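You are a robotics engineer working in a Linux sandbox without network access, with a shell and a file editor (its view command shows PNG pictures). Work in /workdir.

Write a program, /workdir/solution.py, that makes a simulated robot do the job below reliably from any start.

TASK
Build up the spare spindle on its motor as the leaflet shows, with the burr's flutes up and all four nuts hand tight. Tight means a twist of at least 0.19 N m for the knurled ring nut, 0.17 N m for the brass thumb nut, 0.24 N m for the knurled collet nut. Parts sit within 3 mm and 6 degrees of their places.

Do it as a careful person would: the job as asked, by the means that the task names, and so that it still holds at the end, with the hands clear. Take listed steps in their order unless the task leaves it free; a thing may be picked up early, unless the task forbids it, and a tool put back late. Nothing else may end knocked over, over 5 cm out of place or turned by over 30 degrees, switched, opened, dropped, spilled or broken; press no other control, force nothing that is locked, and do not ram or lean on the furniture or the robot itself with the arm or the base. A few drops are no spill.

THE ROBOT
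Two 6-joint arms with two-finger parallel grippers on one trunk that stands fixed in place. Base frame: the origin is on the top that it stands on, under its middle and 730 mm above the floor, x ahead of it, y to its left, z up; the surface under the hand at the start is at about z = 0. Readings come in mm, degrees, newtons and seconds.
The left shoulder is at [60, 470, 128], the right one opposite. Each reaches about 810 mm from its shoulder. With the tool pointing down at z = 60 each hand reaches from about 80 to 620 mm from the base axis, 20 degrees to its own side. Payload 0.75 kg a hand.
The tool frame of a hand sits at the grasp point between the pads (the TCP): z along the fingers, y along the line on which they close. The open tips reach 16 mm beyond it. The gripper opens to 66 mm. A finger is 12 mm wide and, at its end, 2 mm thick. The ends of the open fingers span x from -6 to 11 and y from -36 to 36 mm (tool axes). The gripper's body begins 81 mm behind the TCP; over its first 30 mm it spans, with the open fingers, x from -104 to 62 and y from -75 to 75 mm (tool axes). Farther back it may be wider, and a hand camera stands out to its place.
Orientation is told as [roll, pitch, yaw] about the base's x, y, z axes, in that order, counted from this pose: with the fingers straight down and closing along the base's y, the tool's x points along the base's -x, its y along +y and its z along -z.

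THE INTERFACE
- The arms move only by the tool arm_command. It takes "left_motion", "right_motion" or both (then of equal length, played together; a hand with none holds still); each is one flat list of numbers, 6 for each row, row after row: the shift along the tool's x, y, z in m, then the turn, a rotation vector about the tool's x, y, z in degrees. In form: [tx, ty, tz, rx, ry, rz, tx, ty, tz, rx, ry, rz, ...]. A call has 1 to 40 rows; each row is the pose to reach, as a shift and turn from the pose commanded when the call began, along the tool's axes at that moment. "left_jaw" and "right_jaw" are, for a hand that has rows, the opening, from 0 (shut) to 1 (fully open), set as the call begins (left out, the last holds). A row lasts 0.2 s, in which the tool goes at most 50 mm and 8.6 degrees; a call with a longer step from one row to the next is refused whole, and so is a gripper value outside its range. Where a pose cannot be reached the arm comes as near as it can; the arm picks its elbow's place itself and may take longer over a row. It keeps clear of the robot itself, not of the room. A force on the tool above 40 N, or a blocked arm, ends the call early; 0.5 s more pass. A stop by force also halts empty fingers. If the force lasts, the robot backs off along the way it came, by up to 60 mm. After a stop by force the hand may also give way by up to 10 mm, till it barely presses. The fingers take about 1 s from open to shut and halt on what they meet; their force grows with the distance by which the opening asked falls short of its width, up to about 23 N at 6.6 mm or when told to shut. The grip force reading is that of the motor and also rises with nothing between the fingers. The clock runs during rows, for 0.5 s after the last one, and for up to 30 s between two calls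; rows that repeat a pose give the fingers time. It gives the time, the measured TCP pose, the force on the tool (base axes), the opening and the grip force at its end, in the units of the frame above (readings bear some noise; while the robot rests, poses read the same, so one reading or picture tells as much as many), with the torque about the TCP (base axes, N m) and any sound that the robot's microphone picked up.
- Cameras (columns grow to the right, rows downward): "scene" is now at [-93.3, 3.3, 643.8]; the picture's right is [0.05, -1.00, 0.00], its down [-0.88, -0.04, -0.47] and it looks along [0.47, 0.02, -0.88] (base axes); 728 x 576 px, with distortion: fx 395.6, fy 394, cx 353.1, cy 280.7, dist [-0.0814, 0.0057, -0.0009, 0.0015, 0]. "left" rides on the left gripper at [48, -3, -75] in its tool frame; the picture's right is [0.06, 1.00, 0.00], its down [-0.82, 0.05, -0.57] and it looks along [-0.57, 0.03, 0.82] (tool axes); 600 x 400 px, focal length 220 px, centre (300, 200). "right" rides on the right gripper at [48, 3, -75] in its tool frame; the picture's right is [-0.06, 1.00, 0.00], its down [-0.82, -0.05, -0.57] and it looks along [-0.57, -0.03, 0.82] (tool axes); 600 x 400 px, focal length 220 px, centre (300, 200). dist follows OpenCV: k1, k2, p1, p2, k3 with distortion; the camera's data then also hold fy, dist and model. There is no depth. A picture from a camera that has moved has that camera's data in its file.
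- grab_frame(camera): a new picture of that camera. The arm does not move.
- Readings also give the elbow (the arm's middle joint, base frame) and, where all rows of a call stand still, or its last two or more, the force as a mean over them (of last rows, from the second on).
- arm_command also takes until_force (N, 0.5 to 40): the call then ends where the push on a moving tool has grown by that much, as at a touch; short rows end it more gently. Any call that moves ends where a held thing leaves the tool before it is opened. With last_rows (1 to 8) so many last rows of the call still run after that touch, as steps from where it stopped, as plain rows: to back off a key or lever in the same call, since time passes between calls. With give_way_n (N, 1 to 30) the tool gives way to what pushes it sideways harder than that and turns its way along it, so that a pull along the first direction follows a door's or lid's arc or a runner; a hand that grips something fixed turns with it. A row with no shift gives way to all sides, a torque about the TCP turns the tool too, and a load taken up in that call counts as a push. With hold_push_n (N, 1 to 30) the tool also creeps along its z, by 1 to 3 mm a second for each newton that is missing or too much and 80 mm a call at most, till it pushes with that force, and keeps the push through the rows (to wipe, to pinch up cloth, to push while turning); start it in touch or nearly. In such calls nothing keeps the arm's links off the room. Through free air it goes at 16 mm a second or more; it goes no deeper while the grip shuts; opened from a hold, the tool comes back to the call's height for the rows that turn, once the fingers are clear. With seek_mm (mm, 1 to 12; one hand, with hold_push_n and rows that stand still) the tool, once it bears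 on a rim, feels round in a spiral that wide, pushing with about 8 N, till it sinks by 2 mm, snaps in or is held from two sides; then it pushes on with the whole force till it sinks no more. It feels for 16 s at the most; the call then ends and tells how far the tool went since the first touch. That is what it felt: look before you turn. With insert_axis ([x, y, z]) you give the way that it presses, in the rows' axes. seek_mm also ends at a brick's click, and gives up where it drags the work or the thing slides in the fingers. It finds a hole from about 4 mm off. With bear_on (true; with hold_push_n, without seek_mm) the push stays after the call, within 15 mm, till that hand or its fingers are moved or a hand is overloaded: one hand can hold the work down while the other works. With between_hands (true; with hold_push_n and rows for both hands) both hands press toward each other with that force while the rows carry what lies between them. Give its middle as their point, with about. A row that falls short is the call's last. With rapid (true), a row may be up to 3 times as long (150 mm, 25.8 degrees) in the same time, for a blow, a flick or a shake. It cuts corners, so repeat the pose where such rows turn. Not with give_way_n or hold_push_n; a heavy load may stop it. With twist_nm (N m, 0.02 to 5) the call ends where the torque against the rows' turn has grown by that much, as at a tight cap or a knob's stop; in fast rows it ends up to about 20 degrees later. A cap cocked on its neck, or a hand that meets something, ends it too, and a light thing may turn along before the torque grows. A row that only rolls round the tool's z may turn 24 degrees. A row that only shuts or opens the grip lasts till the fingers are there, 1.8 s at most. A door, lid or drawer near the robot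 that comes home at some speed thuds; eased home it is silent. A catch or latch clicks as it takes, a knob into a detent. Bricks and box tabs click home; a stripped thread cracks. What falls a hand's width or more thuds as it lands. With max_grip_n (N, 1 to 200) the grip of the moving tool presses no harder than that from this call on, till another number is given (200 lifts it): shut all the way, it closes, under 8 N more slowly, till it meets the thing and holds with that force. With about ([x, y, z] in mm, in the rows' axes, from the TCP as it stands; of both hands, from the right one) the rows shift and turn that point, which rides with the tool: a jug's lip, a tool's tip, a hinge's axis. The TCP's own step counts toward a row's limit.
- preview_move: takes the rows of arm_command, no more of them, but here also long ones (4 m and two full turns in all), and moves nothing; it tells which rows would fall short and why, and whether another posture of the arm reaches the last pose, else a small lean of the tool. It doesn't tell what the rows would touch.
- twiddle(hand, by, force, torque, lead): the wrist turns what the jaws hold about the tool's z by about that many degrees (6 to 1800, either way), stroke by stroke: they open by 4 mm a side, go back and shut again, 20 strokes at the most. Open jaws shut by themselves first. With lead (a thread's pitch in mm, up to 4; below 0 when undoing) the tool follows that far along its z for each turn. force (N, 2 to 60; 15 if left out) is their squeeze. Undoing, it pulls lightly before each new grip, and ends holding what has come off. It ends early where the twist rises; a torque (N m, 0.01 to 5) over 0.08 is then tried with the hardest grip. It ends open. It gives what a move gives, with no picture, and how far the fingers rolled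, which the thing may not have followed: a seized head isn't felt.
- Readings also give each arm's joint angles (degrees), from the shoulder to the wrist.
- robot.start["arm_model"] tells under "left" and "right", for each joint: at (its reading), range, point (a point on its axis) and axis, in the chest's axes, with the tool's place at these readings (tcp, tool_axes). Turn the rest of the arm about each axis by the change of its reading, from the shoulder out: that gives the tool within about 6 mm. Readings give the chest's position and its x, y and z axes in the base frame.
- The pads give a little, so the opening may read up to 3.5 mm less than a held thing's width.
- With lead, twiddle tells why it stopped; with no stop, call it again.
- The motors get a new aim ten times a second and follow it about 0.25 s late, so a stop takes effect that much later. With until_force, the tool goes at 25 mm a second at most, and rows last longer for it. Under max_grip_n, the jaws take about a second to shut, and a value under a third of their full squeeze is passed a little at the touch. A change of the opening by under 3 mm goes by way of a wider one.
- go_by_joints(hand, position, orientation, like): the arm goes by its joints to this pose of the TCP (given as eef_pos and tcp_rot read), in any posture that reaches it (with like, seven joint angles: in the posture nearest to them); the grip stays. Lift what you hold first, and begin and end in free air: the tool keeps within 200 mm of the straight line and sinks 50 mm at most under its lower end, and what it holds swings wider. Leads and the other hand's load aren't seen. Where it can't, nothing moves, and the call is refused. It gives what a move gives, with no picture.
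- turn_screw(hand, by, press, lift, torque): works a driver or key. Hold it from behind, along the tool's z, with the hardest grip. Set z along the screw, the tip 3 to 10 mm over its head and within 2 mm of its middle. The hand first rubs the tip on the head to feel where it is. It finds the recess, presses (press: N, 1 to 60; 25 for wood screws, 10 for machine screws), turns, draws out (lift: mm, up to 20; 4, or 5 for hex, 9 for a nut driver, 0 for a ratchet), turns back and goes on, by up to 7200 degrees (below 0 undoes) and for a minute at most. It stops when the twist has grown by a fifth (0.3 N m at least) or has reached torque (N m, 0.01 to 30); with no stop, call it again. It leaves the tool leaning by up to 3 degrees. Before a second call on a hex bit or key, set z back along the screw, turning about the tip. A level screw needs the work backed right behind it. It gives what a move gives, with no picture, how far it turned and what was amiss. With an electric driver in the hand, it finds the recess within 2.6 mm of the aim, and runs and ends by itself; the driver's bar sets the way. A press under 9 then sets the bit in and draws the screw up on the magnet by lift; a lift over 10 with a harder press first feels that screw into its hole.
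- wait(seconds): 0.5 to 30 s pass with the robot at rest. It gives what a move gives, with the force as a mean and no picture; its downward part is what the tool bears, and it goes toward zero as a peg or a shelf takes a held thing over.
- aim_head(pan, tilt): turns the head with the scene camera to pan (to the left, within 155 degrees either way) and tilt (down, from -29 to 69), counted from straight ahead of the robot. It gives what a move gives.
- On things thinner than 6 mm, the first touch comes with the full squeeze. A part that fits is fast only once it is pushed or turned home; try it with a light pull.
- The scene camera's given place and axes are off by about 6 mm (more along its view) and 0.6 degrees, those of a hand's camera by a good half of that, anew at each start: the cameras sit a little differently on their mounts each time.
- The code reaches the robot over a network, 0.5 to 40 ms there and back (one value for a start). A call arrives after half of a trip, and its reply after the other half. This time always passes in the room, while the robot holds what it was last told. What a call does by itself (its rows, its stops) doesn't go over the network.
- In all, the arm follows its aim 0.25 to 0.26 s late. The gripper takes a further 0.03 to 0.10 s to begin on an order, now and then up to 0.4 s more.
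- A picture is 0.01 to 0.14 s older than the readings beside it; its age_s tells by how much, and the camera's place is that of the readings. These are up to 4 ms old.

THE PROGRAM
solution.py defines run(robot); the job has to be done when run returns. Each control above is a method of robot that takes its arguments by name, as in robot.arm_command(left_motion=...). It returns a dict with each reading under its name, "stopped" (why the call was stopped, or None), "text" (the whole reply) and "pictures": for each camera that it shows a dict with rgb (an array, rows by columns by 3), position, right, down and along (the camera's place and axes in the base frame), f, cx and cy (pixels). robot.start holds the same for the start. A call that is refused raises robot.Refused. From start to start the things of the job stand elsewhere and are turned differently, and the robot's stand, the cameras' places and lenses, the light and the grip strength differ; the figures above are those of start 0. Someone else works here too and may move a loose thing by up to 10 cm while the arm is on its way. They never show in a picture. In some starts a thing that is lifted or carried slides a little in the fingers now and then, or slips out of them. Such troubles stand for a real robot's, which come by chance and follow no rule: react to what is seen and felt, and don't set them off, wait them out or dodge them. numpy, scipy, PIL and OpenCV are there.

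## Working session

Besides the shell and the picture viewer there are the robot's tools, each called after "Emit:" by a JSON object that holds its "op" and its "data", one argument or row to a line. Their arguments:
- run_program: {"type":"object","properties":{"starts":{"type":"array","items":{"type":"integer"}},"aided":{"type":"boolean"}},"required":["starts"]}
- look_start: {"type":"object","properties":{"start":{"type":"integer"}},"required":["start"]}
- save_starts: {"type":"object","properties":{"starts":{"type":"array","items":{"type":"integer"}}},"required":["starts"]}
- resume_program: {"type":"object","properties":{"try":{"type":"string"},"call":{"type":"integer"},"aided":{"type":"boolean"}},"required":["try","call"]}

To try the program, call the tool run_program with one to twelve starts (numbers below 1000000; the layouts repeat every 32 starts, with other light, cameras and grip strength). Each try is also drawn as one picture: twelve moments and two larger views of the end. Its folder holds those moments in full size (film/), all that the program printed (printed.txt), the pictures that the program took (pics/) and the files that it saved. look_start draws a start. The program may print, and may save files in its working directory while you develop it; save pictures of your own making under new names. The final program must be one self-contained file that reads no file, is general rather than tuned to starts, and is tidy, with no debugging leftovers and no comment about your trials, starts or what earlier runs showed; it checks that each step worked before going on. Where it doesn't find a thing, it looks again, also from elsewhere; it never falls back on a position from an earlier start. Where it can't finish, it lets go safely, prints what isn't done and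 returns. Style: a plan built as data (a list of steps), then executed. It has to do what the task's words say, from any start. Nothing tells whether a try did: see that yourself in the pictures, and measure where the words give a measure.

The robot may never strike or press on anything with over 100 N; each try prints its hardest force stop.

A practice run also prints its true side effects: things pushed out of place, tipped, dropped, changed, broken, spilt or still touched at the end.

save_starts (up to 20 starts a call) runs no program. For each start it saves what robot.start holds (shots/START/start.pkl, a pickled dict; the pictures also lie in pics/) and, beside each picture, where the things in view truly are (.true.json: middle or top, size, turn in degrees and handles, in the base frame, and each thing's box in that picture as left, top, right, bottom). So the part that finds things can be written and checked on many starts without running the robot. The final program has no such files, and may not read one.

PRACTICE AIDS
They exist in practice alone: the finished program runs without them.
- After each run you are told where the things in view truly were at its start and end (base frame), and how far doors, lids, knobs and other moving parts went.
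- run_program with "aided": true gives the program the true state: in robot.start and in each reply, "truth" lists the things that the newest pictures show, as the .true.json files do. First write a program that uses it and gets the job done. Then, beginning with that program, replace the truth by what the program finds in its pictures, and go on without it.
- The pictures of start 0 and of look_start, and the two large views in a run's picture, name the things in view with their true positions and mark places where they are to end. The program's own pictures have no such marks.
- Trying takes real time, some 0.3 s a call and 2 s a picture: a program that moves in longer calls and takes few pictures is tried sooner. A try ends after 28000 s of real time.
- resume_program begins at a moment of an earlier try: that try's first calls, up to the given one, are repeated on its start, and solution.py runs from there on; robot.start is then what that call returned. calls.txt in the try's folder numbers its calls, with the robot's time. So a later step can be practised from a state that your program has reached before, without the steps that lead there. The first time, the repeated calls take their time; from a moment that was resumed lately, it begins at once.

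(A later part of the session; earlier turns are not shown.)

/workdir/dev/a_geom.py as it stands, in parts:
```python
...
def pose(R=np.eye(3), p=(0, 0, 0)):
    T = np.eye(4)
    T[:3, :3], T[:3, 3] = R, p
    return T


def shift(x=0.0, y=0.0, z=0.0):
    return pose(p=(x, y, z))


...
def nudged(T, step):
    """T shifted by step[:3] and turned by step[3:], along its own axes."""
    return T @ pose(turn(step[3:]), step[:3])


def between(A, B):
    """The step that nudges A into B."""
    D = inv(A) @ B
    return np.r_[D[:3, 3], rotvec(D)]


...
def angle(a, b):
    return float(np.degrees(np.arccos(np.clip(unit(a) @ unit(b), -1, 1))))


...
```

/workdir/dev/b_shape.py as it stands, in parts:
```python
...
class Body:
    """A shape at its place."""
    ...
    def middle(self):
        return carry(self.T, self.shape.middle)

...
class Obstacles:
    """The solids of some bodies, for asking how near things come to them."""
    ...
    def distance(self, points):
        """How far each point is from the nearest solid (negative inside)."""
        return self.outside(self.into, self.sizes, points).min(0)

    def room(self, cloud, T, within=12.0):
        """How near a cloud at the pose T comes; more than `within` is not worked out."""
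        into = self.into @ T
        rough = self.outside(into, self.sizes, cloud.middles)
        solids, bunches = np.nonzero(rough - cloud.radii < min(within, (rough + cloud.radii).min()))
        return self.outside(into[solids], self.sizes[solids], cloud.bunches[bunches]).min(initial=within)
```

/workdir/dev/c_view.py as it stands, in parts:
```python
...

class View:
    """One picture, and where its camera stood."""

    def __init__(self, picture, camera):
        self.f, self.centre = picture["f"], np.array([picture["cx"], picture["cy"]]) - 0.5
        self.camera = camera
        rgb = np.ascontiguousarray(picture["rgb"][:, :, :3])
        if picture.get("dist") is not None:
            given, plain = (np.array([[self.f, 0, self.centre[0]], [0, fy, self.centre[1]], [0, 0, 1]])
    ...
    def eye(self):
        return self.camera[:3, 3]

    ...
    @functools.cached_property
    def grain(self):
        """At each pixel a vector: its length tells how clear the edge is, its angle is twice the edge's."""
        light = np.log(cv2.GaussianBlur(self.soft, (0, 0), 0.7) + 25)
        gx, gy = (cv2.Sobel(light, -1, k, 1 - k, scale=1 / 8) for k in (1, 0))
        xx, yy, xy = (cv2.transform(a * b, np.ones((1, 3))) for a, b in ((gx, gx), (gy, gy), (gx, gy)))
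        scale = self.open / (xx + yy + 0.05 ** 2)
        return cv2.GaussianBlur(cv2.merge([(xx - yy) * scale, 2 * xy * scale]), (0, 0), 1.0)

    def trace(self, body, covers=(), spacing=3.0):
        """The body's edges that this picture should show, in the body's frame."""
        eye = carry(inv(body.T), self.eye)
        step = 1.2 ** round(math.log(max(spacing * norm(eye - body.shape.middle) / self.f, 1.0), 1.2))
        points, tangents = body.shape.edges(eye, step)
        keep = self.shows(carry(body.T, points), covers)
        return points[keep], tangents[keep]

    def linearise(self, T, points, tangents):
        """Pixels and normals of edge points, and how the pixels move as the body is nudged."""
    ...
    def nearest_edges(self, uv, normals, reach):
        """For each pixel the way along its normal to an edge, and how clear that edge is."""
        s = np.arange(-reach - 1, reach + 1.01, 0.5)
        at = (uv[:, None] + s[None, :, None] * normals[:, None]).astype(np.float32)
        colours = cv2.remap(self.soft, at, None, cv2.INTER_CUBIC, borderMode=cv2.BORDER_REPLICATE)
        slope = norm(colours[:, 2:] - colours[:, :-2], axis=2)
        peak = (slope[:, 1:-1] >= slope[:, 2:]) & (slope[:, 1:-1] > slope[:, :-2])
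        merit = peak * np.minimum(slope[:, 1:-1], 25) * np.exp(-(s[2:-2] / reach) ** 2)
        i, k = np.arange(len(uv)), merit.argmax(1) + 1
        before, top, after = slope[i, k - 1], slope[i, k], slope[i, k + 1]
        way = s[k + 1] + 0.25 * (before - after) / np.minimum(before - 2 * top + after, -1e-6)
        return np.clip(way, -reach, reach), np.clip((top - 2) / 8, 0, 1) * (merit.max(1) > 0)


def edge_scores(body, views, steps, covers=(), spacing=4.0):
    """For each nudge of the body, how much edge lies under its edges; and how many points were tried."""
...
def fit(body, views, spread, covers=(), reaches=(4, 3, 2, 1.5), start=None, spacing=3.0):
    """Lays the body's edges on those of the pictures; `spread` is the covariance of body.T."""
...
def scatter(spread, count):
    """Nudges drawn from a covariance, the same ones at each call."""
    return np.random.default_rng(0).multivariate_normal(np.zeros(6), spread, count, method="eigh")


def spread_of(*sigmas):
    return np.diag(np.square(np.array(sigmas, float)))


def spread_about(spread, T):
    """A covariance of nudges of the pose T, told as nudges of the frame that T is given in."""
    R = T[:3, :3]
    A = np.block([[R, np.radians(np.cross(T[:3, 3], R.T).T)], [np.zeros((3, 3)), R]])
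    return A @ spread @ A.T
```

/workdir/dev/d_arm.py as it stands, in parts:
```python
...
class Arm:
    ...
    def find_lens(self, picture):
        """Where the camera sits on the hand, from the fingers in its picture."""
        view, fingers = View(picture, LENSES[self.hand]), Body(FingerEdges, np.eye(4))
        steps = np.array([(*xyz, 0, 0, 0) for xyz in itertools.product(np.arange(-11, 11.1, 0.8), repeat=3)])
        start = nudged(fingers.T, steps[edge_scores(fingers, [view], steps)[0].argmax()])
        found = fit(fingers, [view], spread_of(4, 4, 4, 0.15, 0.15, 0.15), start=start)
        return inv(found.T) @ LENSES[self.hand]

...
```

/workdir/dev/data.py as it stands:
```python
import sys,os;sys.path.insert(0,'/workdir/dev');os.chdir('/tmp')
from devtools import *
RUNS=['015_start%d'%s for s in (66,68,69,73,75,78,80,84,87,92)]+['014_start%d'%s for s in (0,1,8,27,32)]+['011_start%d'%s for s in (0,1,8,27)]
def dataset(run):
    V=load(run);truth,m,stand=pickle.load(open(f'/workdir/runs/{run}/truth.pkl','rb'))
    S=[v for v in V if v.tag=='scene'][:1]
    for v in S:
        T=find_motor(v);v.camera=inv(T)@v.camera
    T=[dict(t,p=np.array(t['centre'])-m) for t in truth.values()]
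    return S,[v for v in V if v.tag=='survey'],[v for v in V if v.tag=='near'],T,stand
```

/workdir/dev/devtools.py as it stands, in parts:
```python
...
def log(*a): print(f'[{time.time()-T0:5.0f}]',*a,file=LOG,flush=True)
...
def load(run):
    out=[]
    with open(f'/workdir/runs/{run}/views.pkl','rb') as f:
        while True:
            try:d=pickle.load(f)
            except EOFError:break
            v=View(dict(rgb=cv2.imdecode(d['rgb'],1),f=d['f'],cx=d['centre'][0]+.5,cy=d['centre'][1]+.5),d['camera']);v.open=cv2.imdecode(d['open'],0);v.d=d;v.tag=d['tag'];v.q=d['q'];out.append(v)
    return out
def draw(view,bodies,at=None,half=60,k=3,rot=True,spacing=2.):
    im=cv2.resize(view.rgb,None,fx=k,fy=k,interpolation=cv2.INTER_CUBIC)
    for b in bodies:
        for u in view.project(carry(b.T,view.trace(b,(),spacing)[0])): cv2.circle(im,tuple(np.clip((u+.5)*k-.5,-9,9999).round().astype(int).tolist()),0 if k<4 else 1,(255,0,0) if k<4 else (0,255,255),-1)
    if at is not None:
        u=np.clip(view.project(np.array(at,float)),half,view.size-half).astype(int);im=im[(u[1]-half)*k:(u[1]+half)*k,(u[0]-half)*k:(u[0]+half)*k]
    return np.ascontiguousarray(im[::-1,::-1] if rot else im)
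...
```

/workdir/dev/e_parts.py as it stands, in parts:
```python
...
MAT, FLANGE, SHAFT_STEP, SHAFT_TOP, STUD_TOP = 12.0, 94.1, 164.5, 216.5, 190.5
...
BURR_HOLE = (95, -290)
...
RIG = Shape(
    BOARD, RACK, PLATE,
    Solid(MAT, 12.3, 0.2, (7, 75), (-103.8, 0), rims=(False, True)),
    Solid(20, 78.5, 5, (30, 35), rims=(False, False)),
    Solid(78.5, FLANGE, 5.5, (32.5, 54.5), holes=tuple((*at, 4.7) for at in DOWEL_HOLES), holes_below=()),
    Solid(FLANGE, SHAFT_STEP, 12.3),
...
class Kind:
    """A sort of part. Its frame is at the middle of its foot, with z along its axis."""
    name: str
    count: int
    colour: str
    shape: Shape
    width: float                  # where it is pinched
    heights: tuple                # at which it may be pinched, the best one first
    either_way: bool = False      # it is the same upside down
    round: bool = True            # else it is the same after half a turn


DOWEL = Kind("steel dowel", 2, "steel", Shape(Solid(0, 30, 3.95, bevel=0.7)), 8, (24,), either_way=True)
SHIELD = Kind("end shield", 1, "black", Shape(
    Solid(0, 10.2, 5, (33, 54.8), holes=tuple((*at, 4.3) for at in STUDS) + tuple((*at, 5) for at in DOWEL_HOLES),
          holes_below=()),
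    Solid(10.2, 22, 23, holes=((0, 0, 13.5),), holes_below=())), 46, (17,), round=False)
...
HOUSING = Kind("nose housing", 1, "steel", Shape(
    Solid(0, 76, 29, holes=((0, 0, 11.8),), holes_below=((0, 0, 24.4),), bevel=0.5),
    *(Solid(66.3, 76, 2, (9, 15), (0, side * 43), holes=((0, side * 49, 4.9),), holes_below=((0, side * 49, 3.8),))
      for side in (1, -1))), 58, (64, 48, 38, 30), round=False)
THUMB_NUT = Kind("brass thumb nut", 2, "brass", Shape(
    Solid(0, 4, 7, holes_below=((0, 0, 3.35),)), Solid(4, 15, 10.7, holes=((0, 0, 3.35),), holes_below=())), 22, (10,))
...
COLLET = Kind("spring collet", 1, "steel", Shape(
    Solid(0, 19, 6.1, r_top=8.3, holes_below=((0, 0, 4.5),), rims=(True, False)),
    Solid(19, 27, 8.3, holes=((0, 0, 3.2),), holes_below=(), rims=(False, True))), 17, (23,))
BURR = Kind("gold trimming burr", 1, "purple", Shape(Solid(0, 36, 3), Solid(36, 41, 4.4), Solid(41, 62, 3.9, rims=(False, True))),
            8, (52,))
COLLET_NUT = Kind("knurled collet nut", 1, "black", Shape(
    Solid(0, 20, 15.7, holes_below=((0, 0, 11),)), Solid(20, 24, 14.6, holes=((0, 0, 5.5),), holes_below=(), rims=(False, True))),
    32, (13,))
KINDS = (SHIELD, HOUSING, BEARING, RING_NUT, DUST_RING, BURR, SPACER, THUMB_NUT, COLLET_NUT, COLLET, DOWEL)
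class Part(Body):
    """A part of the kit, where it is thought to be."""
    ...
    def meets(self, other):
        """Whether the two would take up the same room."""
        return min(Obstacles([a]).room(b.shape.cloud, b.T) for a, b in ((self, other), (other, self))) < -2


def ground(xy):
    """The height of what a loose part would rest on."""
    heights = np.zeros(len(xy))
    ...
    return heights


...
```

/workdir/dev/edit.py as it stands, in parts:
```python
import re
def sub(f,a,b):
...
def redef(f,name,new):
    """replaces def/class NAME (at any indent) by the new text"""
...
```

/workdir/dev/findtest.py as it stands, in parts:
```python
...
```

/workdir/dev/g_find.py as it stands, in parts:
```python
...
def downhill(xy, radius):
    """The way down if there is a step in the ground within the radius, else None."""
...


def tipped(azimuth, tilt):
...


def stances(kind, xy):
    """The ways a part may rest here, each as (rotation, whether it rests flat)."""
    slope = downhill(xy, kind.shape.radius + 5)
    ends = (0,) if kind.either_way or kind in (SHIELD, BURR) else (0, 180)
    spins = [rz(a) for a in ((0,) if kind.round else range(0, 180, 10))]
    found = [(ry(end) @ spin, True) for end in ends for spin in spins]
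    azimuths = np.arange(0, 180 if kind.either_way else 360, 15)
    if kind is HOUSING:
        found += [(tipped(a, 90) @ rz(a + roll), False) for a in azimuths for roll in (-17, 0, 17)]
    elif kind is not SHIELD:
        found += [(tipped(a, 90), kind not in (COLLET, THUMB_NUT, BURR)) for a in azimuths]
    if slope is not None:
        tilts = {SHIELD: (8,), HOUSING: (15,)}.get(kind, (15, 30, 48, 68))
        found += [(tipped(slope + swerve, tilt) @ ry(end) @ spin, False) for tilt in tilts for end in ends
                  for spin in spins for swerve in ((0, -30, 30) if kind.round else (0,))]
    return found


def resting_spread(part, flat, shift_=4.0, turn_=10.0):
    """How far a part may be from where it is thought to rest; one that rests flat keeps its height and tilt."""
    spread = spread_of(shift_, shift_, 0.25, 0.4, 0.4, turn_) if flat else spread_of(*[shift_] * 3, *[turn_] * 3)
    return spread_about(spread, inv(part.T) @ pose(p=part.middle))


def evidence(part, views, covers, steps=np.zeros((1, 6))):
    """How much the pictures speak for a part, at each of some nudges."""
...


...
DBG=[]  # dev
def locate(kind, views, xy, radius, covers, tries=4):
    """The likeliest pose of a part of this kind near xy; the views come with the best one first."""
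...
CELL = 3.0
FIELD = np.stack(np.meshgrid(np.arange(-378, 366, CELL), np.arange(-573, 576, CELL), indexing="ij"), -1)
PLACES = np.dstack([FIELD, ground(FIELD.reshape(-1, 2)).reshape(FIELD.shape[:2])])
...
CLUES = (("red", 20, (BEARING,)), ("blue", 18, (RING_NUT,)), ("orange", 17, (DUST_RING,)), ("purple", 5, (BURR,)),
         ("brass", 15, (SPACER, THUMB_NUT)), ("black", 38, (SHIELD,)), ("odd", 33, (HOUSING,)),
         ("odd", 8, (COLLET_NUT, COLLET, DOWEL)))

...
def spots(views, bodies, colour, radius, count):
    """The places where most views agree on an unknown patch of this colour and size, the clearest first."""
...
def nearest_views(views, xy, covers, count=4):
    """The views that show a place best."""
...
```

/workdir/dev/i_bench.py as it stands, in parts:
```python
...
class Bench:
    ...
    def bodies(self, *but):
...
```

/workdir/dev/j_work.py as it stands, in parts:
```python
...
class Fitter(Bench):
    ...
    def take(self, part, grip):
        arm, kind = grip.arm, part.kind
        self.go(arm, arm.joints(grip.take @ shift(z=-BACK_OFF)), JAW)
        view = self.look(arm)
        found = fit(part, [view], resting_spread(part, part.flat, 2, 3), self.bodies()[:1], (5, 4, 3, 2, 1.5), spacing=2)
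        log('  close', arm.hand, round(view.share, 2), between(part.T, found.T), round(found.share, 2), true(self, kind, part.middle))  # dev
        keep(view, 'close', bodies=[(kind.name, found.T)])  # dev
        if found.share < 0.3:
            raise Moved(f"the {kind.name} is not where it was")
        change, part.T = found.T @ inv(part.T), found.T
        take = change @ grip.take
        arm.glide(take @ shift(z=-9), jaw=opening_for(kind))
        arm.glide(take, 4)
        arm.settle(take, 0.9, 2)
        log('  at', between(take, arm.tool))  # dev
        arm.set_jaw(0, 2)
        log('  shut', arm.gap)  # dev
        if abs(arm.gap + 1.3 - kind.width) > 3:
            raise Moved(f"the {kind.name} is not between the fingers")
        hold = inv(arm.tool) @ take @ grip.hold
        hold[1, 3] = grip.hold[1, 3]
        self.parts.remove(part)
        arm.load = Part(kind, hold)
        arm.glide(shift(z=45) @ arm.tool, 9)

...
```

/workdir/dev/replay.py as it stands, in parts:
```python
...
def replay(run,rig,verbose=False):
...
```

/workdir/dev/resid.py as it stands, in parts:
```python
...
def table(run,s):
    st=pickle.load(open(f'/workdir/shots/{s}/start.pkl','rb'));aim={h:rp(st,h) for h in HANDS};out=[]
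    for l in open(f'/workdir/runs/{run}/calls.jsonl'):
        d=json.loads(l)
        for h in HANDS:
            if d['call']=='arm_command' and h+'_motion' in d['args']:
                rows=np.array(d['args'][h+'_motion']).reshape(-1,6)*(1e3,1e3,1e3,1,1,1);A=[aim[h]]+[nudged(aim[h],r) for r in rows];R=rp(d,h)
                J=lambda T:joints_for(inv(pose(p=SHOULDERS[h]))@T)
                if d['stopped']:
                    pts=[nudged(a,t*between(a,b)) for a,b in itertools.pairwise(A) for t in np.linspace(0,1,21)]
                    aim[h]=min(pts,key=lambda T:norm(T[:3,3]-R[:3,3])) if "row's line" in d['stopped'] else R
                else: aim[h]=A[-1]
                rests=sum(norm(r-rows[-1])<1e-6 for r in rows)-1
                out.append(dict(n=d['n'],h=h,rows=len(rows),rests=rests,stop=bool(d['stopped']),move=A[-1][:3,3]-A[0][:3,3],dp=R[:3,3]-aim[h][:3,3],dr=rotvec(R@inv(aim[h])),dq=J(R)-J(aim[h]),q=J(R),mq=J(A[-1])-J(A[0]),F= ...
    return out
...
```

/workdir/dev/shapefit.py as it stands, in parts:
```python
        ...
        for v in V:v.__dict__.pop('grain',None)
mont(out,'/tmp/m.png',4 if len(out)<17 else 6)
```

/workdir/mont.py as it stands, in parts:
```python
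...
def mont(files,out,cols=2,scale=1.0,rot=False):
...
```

```bash
cd /workdir/dev; export OPENBLAS_NUM_THREADS=1; cat > /tmp/b.py <<'E'
import sys;sys.path.insert(0,'/workdir/dev')
from data import *
import g_find
K={k.name:k for k in KINDS};rig=Body(RIG,np.eye(4));ims=[]
for s,ks in ((68,'HC'),(73,'C'),(78,'HD'),(80,'D'),(87,'DCH'),(92,'CH'),(84,'HC'),(66,'CH')):
    S,V,N,T,stand=dataset(f'015_start{s}')
    for t in T:
        k=K.get(t['name']);p=t['p']
        if k not in [dict(H=HOUSING,C=COLLET,D=DOWEL)[c] for c in ks] or k is DOWEL and t['tilt']<5:continue
        vs=nearest_views(S+V+N,p[:2],[rig]);part=locate(k,vs,p[:2]+(3,-2),8,[rig])
        h=int(np.clip(k.shape.radius*220/norm(vs[0].eye-p)*1.15,20,120));z=round(190/h)
        im=draw(vs[0],[part],part.middle,h,z,spacing=2 if k is HOUSING else 1.5);im=cv2.resize(im,(380,380));cv2.putText(im,f"{s} {t['tilt']} {t['yaw']} {t['size']}",(3,12),0,.4,(255,0,0));ims.append(im)
mont(ims,'/tmp/m.png',5)
E
timeout 550 python /tmp/b.py
```

```text
(no output)
```

View /tmp/m.png

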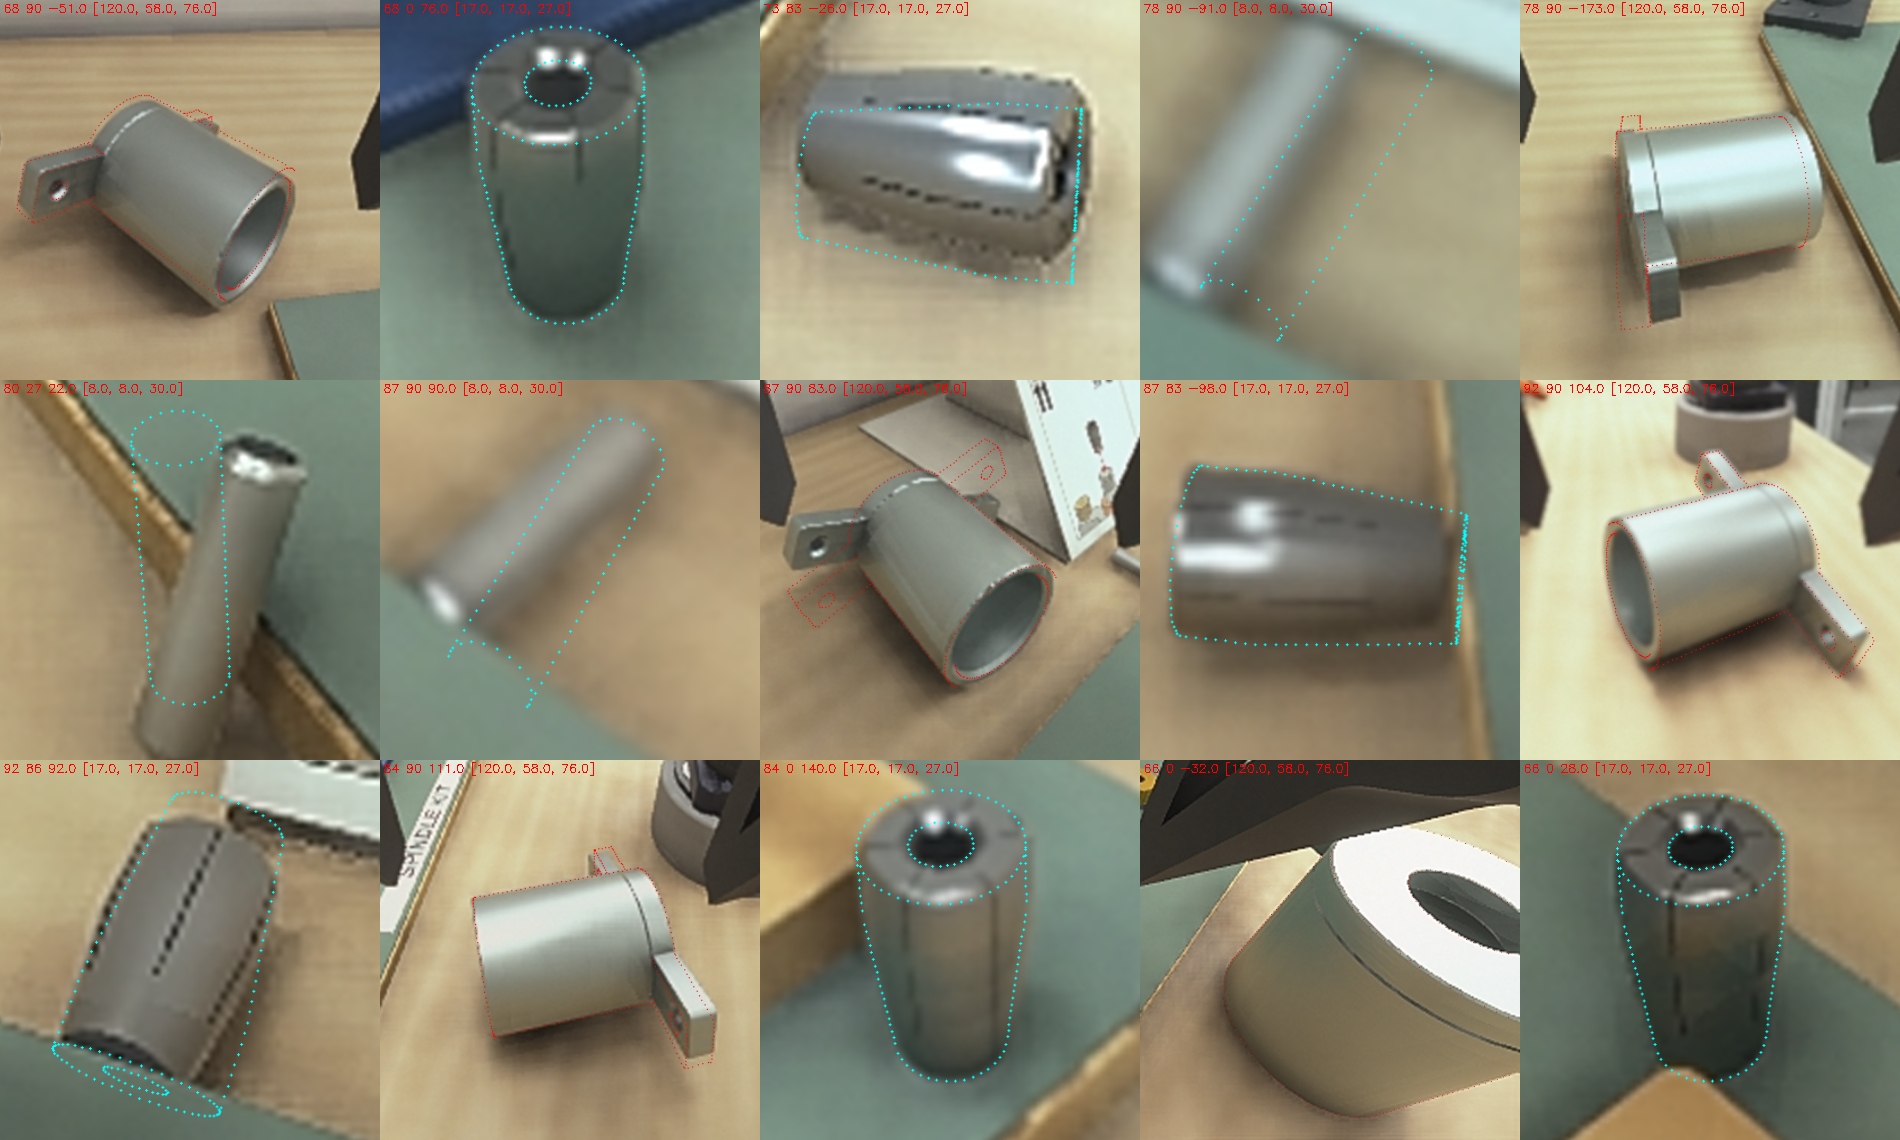

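```bash
cd /workdir/dev; export OPENBLAS_NUM_THREADS=1; python - <<'E'
from edit import *
redef('c_view.py','grain','''
    def grain(self):
        """At each pixel a vector: its length tells how clear the edge is, its angle is twice the edge's."""
        light = np.log(cv2.GaussianBlur(self.soft, (0, 0), 0.7) + 25)
        plain = light.mean(2, keepdims=True)
        light = PAR[0] * plain + PAR[1] * (light - plain)
        gx, gy = (cv2.Sobel(light, -1, k, 1 - k, scale=1 / 8) for k in (1, 0))
        xx, yy, xy = (cv2.transform(a * b, np.ones((1, 3))) for a, b in ((gx, gx), (gy, gy), (gx, gy)))
        scale = self.open / (xx + yy + 0.05 ** 2)
        return cv2.GaussianBlur(cv2.merge([(xx - yy) * scale, 2 * xy * scale]), (0, 0), 1.0)

    @functools.cached_property
    def tones(self):
        """The picture with changes of hue, which shadows do not make, brought out."""
        light = np.log(self.soft + 25)
        return PAR[2] * self.soft.mean(2, keepdims=True) + PAR[3] * (light - light.mean(2, keepdims=True))
''')
sub('c_view.py','cv2.remap(self.soft, at','cv2.remap(self.tones, at')
sub('c_view.py','class View:','PAR=[1,1,1,160]  # dev\nclass View:')
redef('g_find.py','stances','''
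def stances(kind, xy):
    """The ways a part may rest here, each as (rotation, whether it rests flat)."""
    slope = downhill(xy, kind.shape.radius + 5)
    ends = (0,) if kind.either_way or kind in (SHIELD, BURR) else (0, 180)
    spins = [rz(a) for a in ((0,) if kind.round else range(0, 180, 12))]
    found = [(ry(end) @ spin, True) for end in ends for spin in spins]
    if kind is not SHIELD:
        found += [(tipped(a, kind.lying) @ rz(a + roll), True) for a in range(0, 180 if kind.either_way else 360, 15)
                  for roll in ((0,) if kind.round else (-15, 0, 15))]
    if slope is not None:
        tilts = {SHIELD: (8,), HOUSING: (15,)}.get(kind, (15, 30, 48, 68))
        ways = (0,) if not kind.round else (0, -30, 30, 180, 150, 210) if kind.width < 20 else (0, -30, 30)
        found += [(tipped(slope + way, tilt) @ ry(end) @ spin, False)
                  for tilt in tilts for end in ends for spin in spins for way in ways]
    return found
''')
redef('g_find.py','resting_spread','''
def resting_spread(part, shift_=3.0, turn_=6.0):
    """How far a part may be from where it is thought to rest; one that rests flat keeps its height and tilt."""
    tilt = 1.5 if 0.03 < abs(part.T[2, 2]) < 0.5 else 0.4
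    spread = spread_of(shift_, shift_, 0.3, tilt, tilt, turn_) if part.flat else spread_of(*[shift_] * 3, *[turn_] * 3)
    return spread_about(spread, inv(part.T) @ pose(p=part.middle)) + spread_of(0, 0, 0, 0, 0, turn_)
''')
redef('g_find.py','refined','''
def refined(part, views, covers, shift_=3.0, turn_=6.0):
    """The part laid on the edges of the pictures, and scored by those that it meets and misses."""
    spread, start = resting_spread(part, shift_, turn_), part.T
    for size in (1.0, 0.1):
        steps = scatter(spread * size, 500)
        start = nudged(start, steps[edge_scores(Body(part.shape, start), views, steps, covers, 3.0)[0].argmax()])
    found = fit(part, views, 2 * spread, covers, (3, 2, 1.5, 1.5), start)
    part.T, part.share = found.T, found.share
    part.score = found.count * (found.share - 0.35 + 0.04 * part.flat)
    DBG.append((part.kind.name[-6:],round(angle(part.T[:3,2],UP)),part.flat,round(found.share,2),found.count,round(part.score)))  # dev
    return part
''')
sub('e_parts.py','''    round: bool = True            # else it is the same after half a turn
''','''    round: bool = True            # else it is the same after half a turn
    lying: float = 90.0           # its tilt when it lies on its side
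''')
sub('e_parts.py',"17, (23,))","17, (23,), lying=84)")
sub('e_parts.py',"8, (52,))","8, (52,), lying=88)")
sub('j_work.py','resting_spread(part, part.flat, 2, 3)','resting_spread(part, 2, 3)')
E
cat > /workdir/dev/fittest.py <<'E'
import sys;sys.path.insert(0,'/workdir/dev')
from data import *
import g_find,c_view
K={k.name:k for k in KINDS};rig=Body(RIG,np.eye(4));c_view.PAR[:]=eval(sys.argv[1]);E=[]
for r in RUNS[:10]:
    S,V,N,T,stand=dataset(r)
    for t in T:
        k=K.get(t['name']);p=t['p']
        if k not in(DOWEL,COLLET,HOUSING,COLLET_NUT,THUMB_NUT) or k not in(DOWEL,COLLET,HOUSING) and t['tilt']<3:continue
        vs=nearest_views(S+V+N,p[:2],[rig]);g_find.DBG.clear()
        part=locate(k,vs,p[:2]+(3,-2),8,[rig]);tilt=angle(part.T[:3,2],UP);tt=t['tilt']
        if k.either_way:tilt,tt=min(tilt,180-tilt),min(tt,180-tt)
        E.append((norm((part.middle-p)[:2]),part.share))
        if abs(tilt-tt)>8 or E[-1][0]>2.2 or part.share<.45:print(r[9:],k.name,t['tilt'],(part.middle-p).round(1),[d[1:] for d in sorted(g_find.DBG,key=lambda d:-d[-1])[:2]])
print(sys.argv[1],np.mean(E,0),np.median(E,0))
E
(timeout 280 python fittest.py 1,1,1,160;timeout 280 python fittest.py .6,4,.8,400) > /tmp/o1 2>&1 & (timeout 280 python fittest.py .7,2.5,1,300;timeout 280 python fittest.py .4,4,.6,550) > /tmp/o2 2>&1; wait; cat /tmp/o1 /tmp/o2
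```

```text
78 steel dowel 90 [ 1.7 -5.4 -0.4] [(90, True, 0.46, 101, 15), (68, False, 0.46, 126, 13)]
78 nose housing 90 [-0.1 -2.2 -0.1] [(89, True, 0.56, 565, 143), (90, True, 0.51, 588, 118)]
80 steel dowel 27 [-2.4 -3.9  3.2] [(44, False, 0.5, 113, 18), (0, True, 0.43, 127, 15)]
87 steel dowel 90 [ 0.9  3.4 -0.5] [(90, True, 0.43, 101, 12), (71, False, 0.44, 111, 10)]
87 spring collet 83 [ 1.5 -5.  -0.4] [(85, True, 0.67, 180, 65), (85, True, 0.67, 168, 61)]
92 nose housing 90 [ 2.5 -3.   0.3] [(90, True, 0.45, 690, 94), (90, True, 0.38, 658, 48)]
1,1,1,160 [1.05 0.71] [0.51 0.73]
84 brass thumb nut 90 [ 3.8  0.4 -0.6] [(90, True, 0.64, 243, 80), (90, True, 0.52, 335, 70)]
92 nose housing 90 [ 2.3 -3.   0.2] [(90, True, 0.44, 689, 92), (90, True, 0.4, 607, 57)]
.6,4,.8,400 [0.77 0.72] [0.51 0.74]
78 steel dowel 90 [-1.9 -2.4  7.5] [(69, False, 0.49, 126, 18), (90, True, 0.46, 94, 14)]
84 brass thumb nut 90 [ 3.8  0.5 -0.5] [(90, True, 0.64, 243, 80), (90, True, 0.53, 336, 74)]
87 spring collet 83 [ 1.3 -4.9 -0.5] [(85, True, 0.7, 177, 69), (85, True, 0.68, 169, 63)]
92 nose housing 90 [ 2.4 -2.9  0.2] [(90, True, 0.46, 689, 104), (90, True, 0.39, 658, 54)]
.7,2.5,1,300 [0.9  0.72] [0.5  0.75]
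80 nose housing 0 [ 0.2 -0.6  0.7] [(0, True, 0.43, 766, 90), (0, True, 0.28, 668, -21)]
84 brass thumb nut 90 [ 3.8  0.5 -0.6] [(90, True, 0.61, 243, 73), (90, True, 0.5, 335, 63)]
92 nose housing 90 [ 2.5 -2.8  0.1] [(90, True, 0.47, 689, 111), (90, True, 0.41, 603, 61)]
.4,4,.6,550 [0.76 0.71] [0.54 0.72]
```

```bash
cd /workdir/dev; export OPENBLAS_NUM_THREADS=1; cat replay.py; sed -i 's/^PAR=\[1,1,1,160\]/PAR=[.6,4,.8,400]/' c_view.py; cat > /tmp/b.py <<'E'
import sys;sys.path.insert(0,'/workdir/dev')
from data import *
import g_find
K={k.name:k for k in KINDS};rig=Body(RIG,np.eye(4));ims=[]
for s,ks in ((68,'H'),(73,'CT'),(78,'HD'),(80,'D'),(87,'DCH'),(92,'CH'),(84,'HT'),(69,'T'),(75,'H')):
    S,V,N,T,stand=dataset(f'015_start{s}')
    for t in T:
        k=K.get(t['name']);p=t['p']
        if k not in [dict(H=HOUSING,C=COLLET,D=DOWEL,T=THUMB_NUT)[c] for c in ks] or t['tilt']<5:continue
        vs=nearest_views(S+V+N,p[:2],[rig]);part=locate(k,vs,p[:2]+(3,-2),8,[rig])
        h=int(np.clip(k.shape.radius*220/norm(vs[0].eye-p)*1.15,20,120));z=round(190/h)
        im=draw(vs[0],[part],part.middle,h,z,spacing=2 if k is HOUSING else 1.5);im=cv2.resize(im,(380,380));cv2.putText(im,f"{s} {t['tilt']} {t['yaw']} {(part.middle-p).round(1)}",(3,12),0,.4,(255,0,0));ims.append(im)
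mont(ims,'/tmp/m.png',5)
E
timeout 550 python /tmp/b.py
```

```text
import os,sys;sys.path.insert(0,'/workdir/dev');os.chdir('/tmp')
from devtools import *
import e_parts
def replay(run,rig,verbose=False):
    V=load(run);tr,m,stand=pickle.load(open(f'/workdir/runs/{run}/truth.pkl','rb'))
    for h in HANDS:
        a=Arm.__new__(Arm);a.root=stand@pose(p=SHOULDERS[h]);a.lens=pickle.load(open(f'/workdir/runs/{run}/{h}.pkl','rb'))[1]
        a.errors,a.doubt=np.zeros(len(DOUBT)),np.diag(DOUBT**2);a.sights=[];a.drift=np.eye(4);o=[]
        for v in V:
            if v.d.get('hand')!=h:continue
            C=a.camera_at(v.q)[0];ok=a.sight(v,rig);o.append(f"{v.share:.2f}{'' if ok else '!'}/{norm(between(C,v.camera)[:3]):.1f}");v.__dict__.pop('grain',None)
        print(run[-2:],h[0],' '.join(o))
    return V
if __name__=='__main__':
    for low in (False,True):
        BOARD.rims=(low,True)
        for run in ('008_start41','008_start36','008_start32','008_start34'): replay(run,Body(RIG,np.eye(4)))
```

View /tmp/m.png

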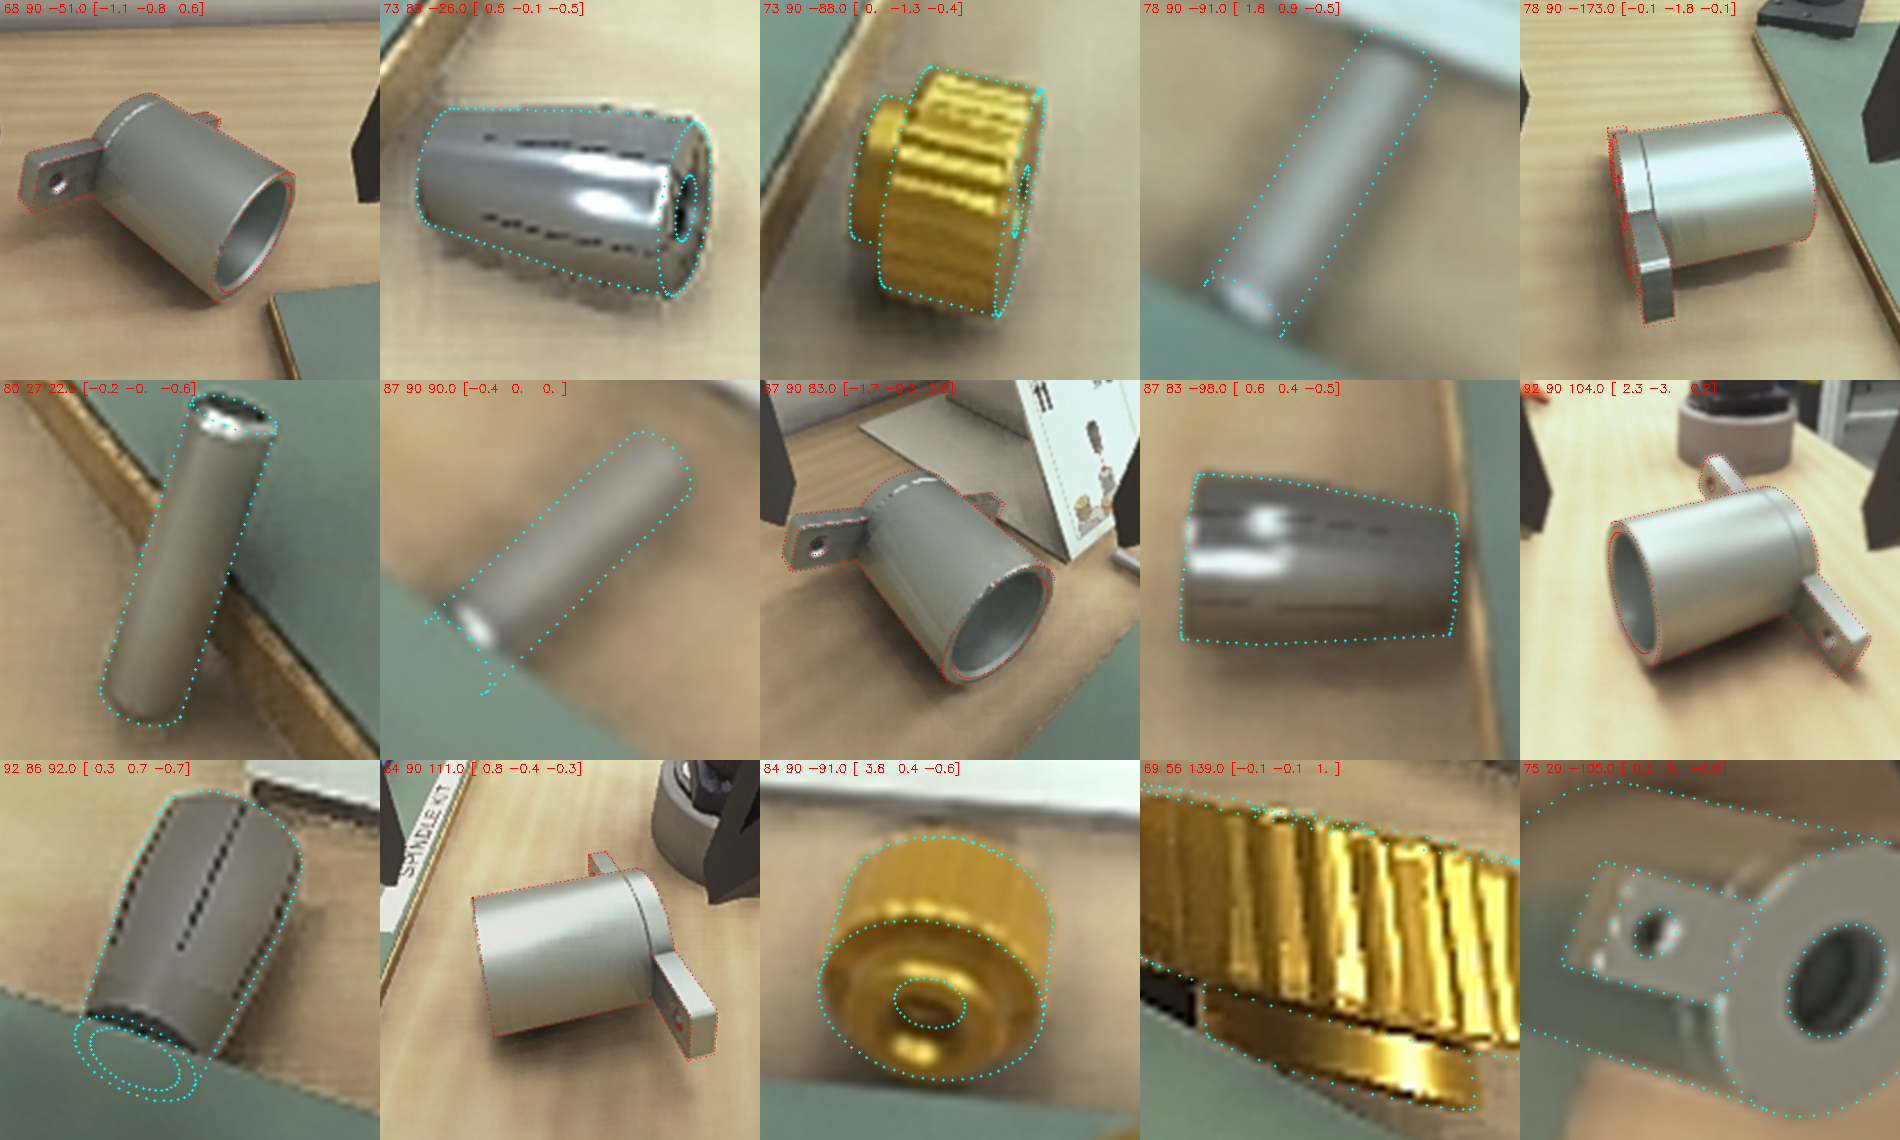

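```bash
cd /workdir/dev; export OPENBLAS_NUM_THREADS=1; cat > /tmp/r.py <<'E'
import sys;sys.path.insert(0,'/workdir/dev')
from replay import *
import c_view
c_view.PAR[:]=eval(sys.argv[1])
for run in ('008_start41','008_start36','008_start32','008_start34'): replay(run,Body(RIG,np.eye(4)))
for s in range(12):
    st=pickle.load(open(f'/workdir/shots/{s}/start.pkl','rb'));a=Arm.__new__(Arm);a.hand='left';print(between(LENSES['left'],a.find_lens(st['pictures']['left']))[:3].round(1),end='')
E
timeout 280 python /tmp/r.py 1,1,1,160 > /tmp/o1 2>&1 & timeout 280 python /tmp/r.py .6,4,.8,400 > /tmp/o2 2>&1; wait; cat /tmp/o1; echo; cat /tmp/o2
```

```text
41 l 0.90/5.9 0.91/1.6 0.93/2.5 0.83/0.7 0.84/1.5 0.86/0.9 0.68/1.3 1.00!/0.0 0.77/1.9 0.88/0.2 0.84/0.8 0.87/0.3 1.00/0.5 0.83/0.4 0.72/1.7 0.89/0.3 0.78/0.8
41 r 0.86/11.5 0.87/1.8 0.87/1.2 0.92/0.7 0.81/0.8 0.63/0.9 0.83/0.3 0.90/0.2 0.75/0.3 0.85/0.7 0.77/0.6 0.87/0.4 0.77/0.5 0.73/0.2 0.80/0.3 0.92/0.1 0.73/0.8
36 l 0.91/2.6 0.93/1.7 0.90/2.6 0.85/0.5 0.88/1.8 0.71/0.7 0.79/2.3 0.90/1.7 0.76/0.6 0.76/2.9 0.79/2.8 0.86!/0.0 0.95!/0.0 0.84/0.9 0.81/1.8
36 r 0.86/9.3 0.90/5.3 0.95/2.2 0.88/2.8 0.83/0.9 0.95/2.3 0.82/1.6 0.79/1.2 0.68/2.4 0.82/2.0 0.83/1.1 0.82/0.3 0.86/0.8 0.87/0.4 0.80/0.8 0.83/1.3 0.91/0.2
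32 l 0.87/12.1 0.90/2.2 0.83/1.5 0.84/1.0 0.87/0.4 0.97!/0.0 1.00/2.2 0.87/0.9 0.53/1.5 0.82/0.6 0.90/0.6 1.00!/0.0 0.83/0.0 0.88/0.1 0.79/0.6 0.91/0.3 0.75/1.1
32 r 0.90/12.6 0.91/3.3 0.99/1.0 0.92/1.1 0.87/0.7 0.94/0.5 0.81/0.8 0.91/0.5 0.79/0.3 0.87/0.5 0.85/0.4 0.92/0.4 0.79/0.3 0.85/0.2 0.74/0.1 0.88/1.3 0.65/0.4
34 l 0.92/10.0 0.87/0.9 0.83/1.5 0.73/0.6 0.86/1.2 0.90/2.4 0.79/0.7 0.79/1.0 0.75/2.1 0.76/0.7 0.85!/0.0 0.73!/0.0 0.89/0.5 0.75/0.2 0.86/0.4 0.85/0.6
34 r 0.89/8.3 0.90/1.6 0.95/1.5 0.89/1.1 0.83/1.0 0.75/0.9 0.86/0.3 0.89/0.6 0.85/0.3 0.93/2.2 0.85/1.6 0.88/0.8 0.86/0.2 0.88!/0.0 0.78/0.5 0.77/0.8 0.94/0.2 0.89/0.2 0.84/0.7
[ 1.5 -1.  -0.8][-1.8 -0.9  0.2][-0.3  2.2  8.6][ 3.  -1.7  4.5][-0.8 -2.2 -1.1][ 4.2 -1.6  1.8][ 2.1 -2.3 -6.4][ 2.1 -3.8 -7.6][-1.1  0.1 -2.2][ 0.7 -1.1  7.6][-2.6 -2.8 -2.1][1.3 4.  0.5]
41 l 0.86/5.8 0.87/1.7 0.93/0.3 0.93/1.4 0.86/0.5 0.88/0.6 0.60/1.1 1.00!/0.0 0.75/1.1 0.89/0.5 0.83/0.6 0.85/0.4 0.98/0.5 0.75/0.5 0.70/2.1 0.87/0.6 0.78/0.5
41 r 0.85/11.5 0.77/1.6 0.90/1.2 0.89/0.3 0.78/0.9 0.66/1.0 0.81/0.5 0.89/0.1 0.76/0.3 0.93/0.5 0.74/0.1 0.84/0.6 0.78/0.4 0.72/0.1 0.78/0.3 0.88/0.5 0.74/0.8
36 l 0.83/2.6 0.86/1.5 0.85/1.5 0.81/0.9 0.91/1.5 0.76/0.4 0.82/2.8 0.87/1.9 0.86/1.7 0.77/2.7 0.91/2.8 0.82!/0.0 1.00!/0.0 0.76/1.3 0.85/1.9
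36 r 0.84/9.5 0.87/5.5 0.95/2.4 0.92/2.7 0.81/1.1 0.95/2.4 0.76/2.1 0.83/1.0 0.72/2.7 0.81/2.0 0.84/0.9 0.87/0.3 0.83/0.6 0.90/0.4 0.79/0.8 0.81/1.2 0.90/0.1
32 l 0.86/12.0 0.88/2.5 0.73/1.5 0.82/1.4 0.89/0.8 0.98!/0.0 1.00/1.2 0.80/0.9 0.53/0.8 0.87/0.6 0.84/0.3 1.00!/0.0 0.84/0.1 0.84/0.1 0.77/1.0 0.89/0.3 0.73/0.7
32 r 0.87/12.3 0.85/3.2 0.98/0.8 0.94/1.2 0.86/0.7 0.95/0.4 0.80/1.0 0.90/0.5 0.79/0.3 0.87/0.5 0.87/0.4 0.92/0.4 0.78/0.3 0.95/0.2 0.70/0.2 0.87/1.2 0.70/1.9
34 l 0.88/9.9 0.88/0.8 0.86/1.3 0.72/1.0 0.89/0.8 0.93/1.6 0.82/1.2 0.82/1.3 0.72/1.6 0.81/0.8 1.00!/0.0 0.73!/0.0 0.89/0.2 0.74/1.1 0.80/0.6 0.85/0.4
34 r 0.89/8.3 0.88/1.6 0.96/1.4 0.90/1.2 0.84/1.0 0.76/0.8 0.74/0.3 0.88/0.7 0.82/0.3 0.93/2.0 0.83/1.6 0.90/0.8 0.86/0.3 0.90!/0.0 0.76/0.3 0.76/1.1 0.93/0.3 0.89/0.3 0.85/0.5
[ 1.5 -1.  -0.8][-1.7 -0.9  0.2][-0.3  2.2  8.6][ 3.  -1.7  4.5][-0.8 -2.2 -1.1][ 4.2 -1.6  1.8][ 2.1 -2.3 -6.4][ 2.1 -3.8 -7.6][-1.1  0.1 -2.2][ 0.7 -1.1  7.6][-2.6 -2.8 -2.1][1.3 4.  0.5]
```

```bash
cd /workdir/dev; export OPENBLAS_NUM_THREADS=1; python - <<'E'
from edit import *
sub('c_view.py','PAR=[.6,4,.8,400]  # dev\n','')
sub('c_view.py','PAR[0] * plain + PAR[1] * (light','0.6 * plain + 4 * (light')
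sub('c_view.py','PAR[2] * self.soft.mean(2, keepdims=True) + PAR[3] * (light','0.8 * self.soft.mean(2, keepdims=True) + 400 * (light')
sub('g_find.py','np.arange(-378, 366, CELL), np.arange(-573, 576, CELL)','np.arange(-321, 340, CELL), np.arange(-522, 520, CELL)')
sub('g_find.py','("odd", 33, (HOUSING,))','("odd", 30, (HOUSING,))')
redef('g_find.py','search','''
def comb(kind, views, bodies, count):
    """The places where the edges of the pictures best suit a slim part that stands upright."""
    offsets = np.array(list(itertools.product(np.arange(-24, 24, 1.5), repeat=2)))
    obstacles, found = Obstacles(bodies), []
    for xy in FIELD[8::16, 8::16].reshape(-1, 2):
        feet = np.c_[xy + offsets, ground(xy + offsets)]
        feet = feet[obstacles.distance(feet + 8 * UP) > kind.width / 2]
        if len(feet) and (near := nearest_views(views, xy, bodies[:1], 5)):
            part = Part(kind, shift(*xy, MAT))
            scores = evidence(part, near, (), np.c_[feet - part.T[:3, 3], 0 * feet])
            found.append((scores.max(), feet[scores.argmax(), :2]))
    return [xy for score, xy in sorted(found, key=lambda entry: -entry[0])[:count] if score > 0]


def search(views, covers, known):
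    """The parts of the kit that these pictures show, besides the known ones."""
    parts = list(known)
    for colour, radius, kinds in CLUES:
        lacking = {kind: kind.count - sum(part.kind is kind for part in parts) for kind in kinds}
        count, options = sum(lacking.values()), []
        if not count:
            continue
        places = [np.array(BURR_HOLE, float)] * (BURR in kinds)
        if colour == "upright":
            places += comb(kinds[0], views, covers + parts, count + 3)
        else:
            places += spots(views, covers + parts, colour, radius, count + (3 if colour == "odd" else 1))
        for xy in places:
            if sum(part.share > SURE for part in options) >= count and len(kinds) == 1:
                break
            if not any(part.share > SURE and norm(part.middle[:2] - xy) < part.shape.radius + 6 for part in options):
                if near := nearest_views(views, xy, covers):
                    tried = [locate(kind, near, xy, 7 + radius / 2, covers + parts) for kind in kinds if lacking[kind]]
                    options.append(max(tried, key=lambda part: part.score))
                    DBG2.append((colour,xy,[(p.kind.name[-6:],round(p.tilt),round(p.share,2),round(p.score)) for p in tried]))  # dev
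        for part in sorted(options, key=lambda part: -part.score):
            least = 0.48 if colour == "odd" and part.kind is DOWEL else 0.36
            if lacking[part.kind] and part.share > least and not any(part.meets(other) for other in covers + parts):
                lacking[part.kind] -= 1
                parts.append(part)
    return parts[len(known):]
DBG2=[]  # dev
''')
sub('g_find.py','''(COLLET_NUT, COLLET, DOWEL)))''','''(COLLET_NUT, COLLET, DOWEL)), ("upright", 0, (DOWEL,)))
SURE = 0.55               # a share of its edges that leaves little doubt about a part''')
sub('e_parts.py','''        return min(Obstacles([a]).room(b.shape.cloud, b.T) for a, b in ((self, other), (other, self))) < -2''','''        return Obstacles([other]).room(self.shape.cloud, self.T) < -3''')
E
cat >> findtest.py <<'E'
    if len(sys.argv)>3:
        for d in g_find.DBG2:
            if d[0] in('odd','upright'):print('     ',*d)
    g_find.DBG2.clear()
E
sed -i 's/^from data import \*/from data import *\nimport g_find/' findtest.py
timeout 550 python findtest.py 0 7 > /tmp/o1 2>&1 & timeout 550 python findtest.py 7 14 > /tmp/o2 2>&1; wait; cat /tmp/o1 /tmp/o2
```

```text
015_start66 26 13 min share 0.62
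   MISSED gold trimming burr [  95. -290.   43.] 0
015_start68 25 13 min share 0.53
   MISSED steel dowel [  67. -236.   27.] 0
   MISSED gold trimming burr [  95. -290.   43.] 0
   off brass thumb nut [  24. -335.   20.] 0 10 [-0.02  0.8   0.45] 0.92
   FALSE steel dowel [150. 378.   4.] 90 0.53 8
015_start69 23 13 min share 0.65
   MISSED gold trimming burr [  95. -290.   43.] 0
015_start73 24 13 min share 0.56
   MISSED gold trimming burr [  95. -290.   43.] 0
   off brass thumb nut [-130.  100.   11.] 90 154 [ 2.05 -0.73  1.08] 0.57
015_start75 24 13 min share 0.59
   MISSED gold trimming burr [  95. -290.   43.] 0
   off brass thumb nut [  40. -337.   20.] 0 13 [ 0.76  0.61 -0.61] 0.84
015_start78 20 13 min share 0.57
   MISSED steel dowel [ 162. -264.    4.] 90
   MISSED gold trimming burr [  95. -290.   43.] 0
   FALSE steel dowel [  95. -290.   39.] 0 0.67 39
015_start80 30 13 min share 0.51
   MISSED steel dowel [-118. -293.   15.] 27
   MISSED gold trimming burr [  95. -290.   43.] 0
   FALSE steel dowel [  95. -290.   39.] 0 0.66 38
015_start84 31 12 min share 0.57
   MISSED steel dowel [ -24. -338.   27.] 0
   MISSED end shield [-82. 386.  18.] 6
   MISSED gold trimming burr [  95. -290.   43.] 0
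   FALSE steel dowel [  95. -290.   39.] 0 0.7 42
015_start87 30 13 min share 0.63
   MISSED steel dowel [ 161. -113.    4.] 90
   MISSED gold trimming burr [  95. -290.   43.] 0
   FALSE steel dowel [  95. -290.   39.] 0 0.69 41
015_start92 25 13 min share 0.44
   MISSED gold trimming burr [  95. -290.   43.] 0
014_start0 22 13 min share 0.56
   MISSED gold trimming burr [  95. -290.   43.] 0
014_start1 25 13 min share 0.63
   MISSED gold trimming burr [  95. -290.   43.] 0
014_start8 22 13 min share 0.44
   MISSED steel dowel [-100.    4.   27.] 0
   MISSED gold trimming burr [  95. -290.   43.] 0
   FALSE steel dowel [  95. -290.   39.] 0 0.61 32
014_start27 25 13 min share 0.44
   MISSED steel dowel [ -29. -136.   27.] 0
   off end shield [ 64. 311.  23.] 0 0 [ 4.09 -0.89 -0.08] 0.44
   off ball bearing [275. 203.   6.] 0 0 [ 6.06  1.35 -0.04] 0.55
   MISSED gold trimming burr [  95. -290.   43.] 0
   FALSE steel dowel [  95. -290.   39.] 0 0.71 43
```

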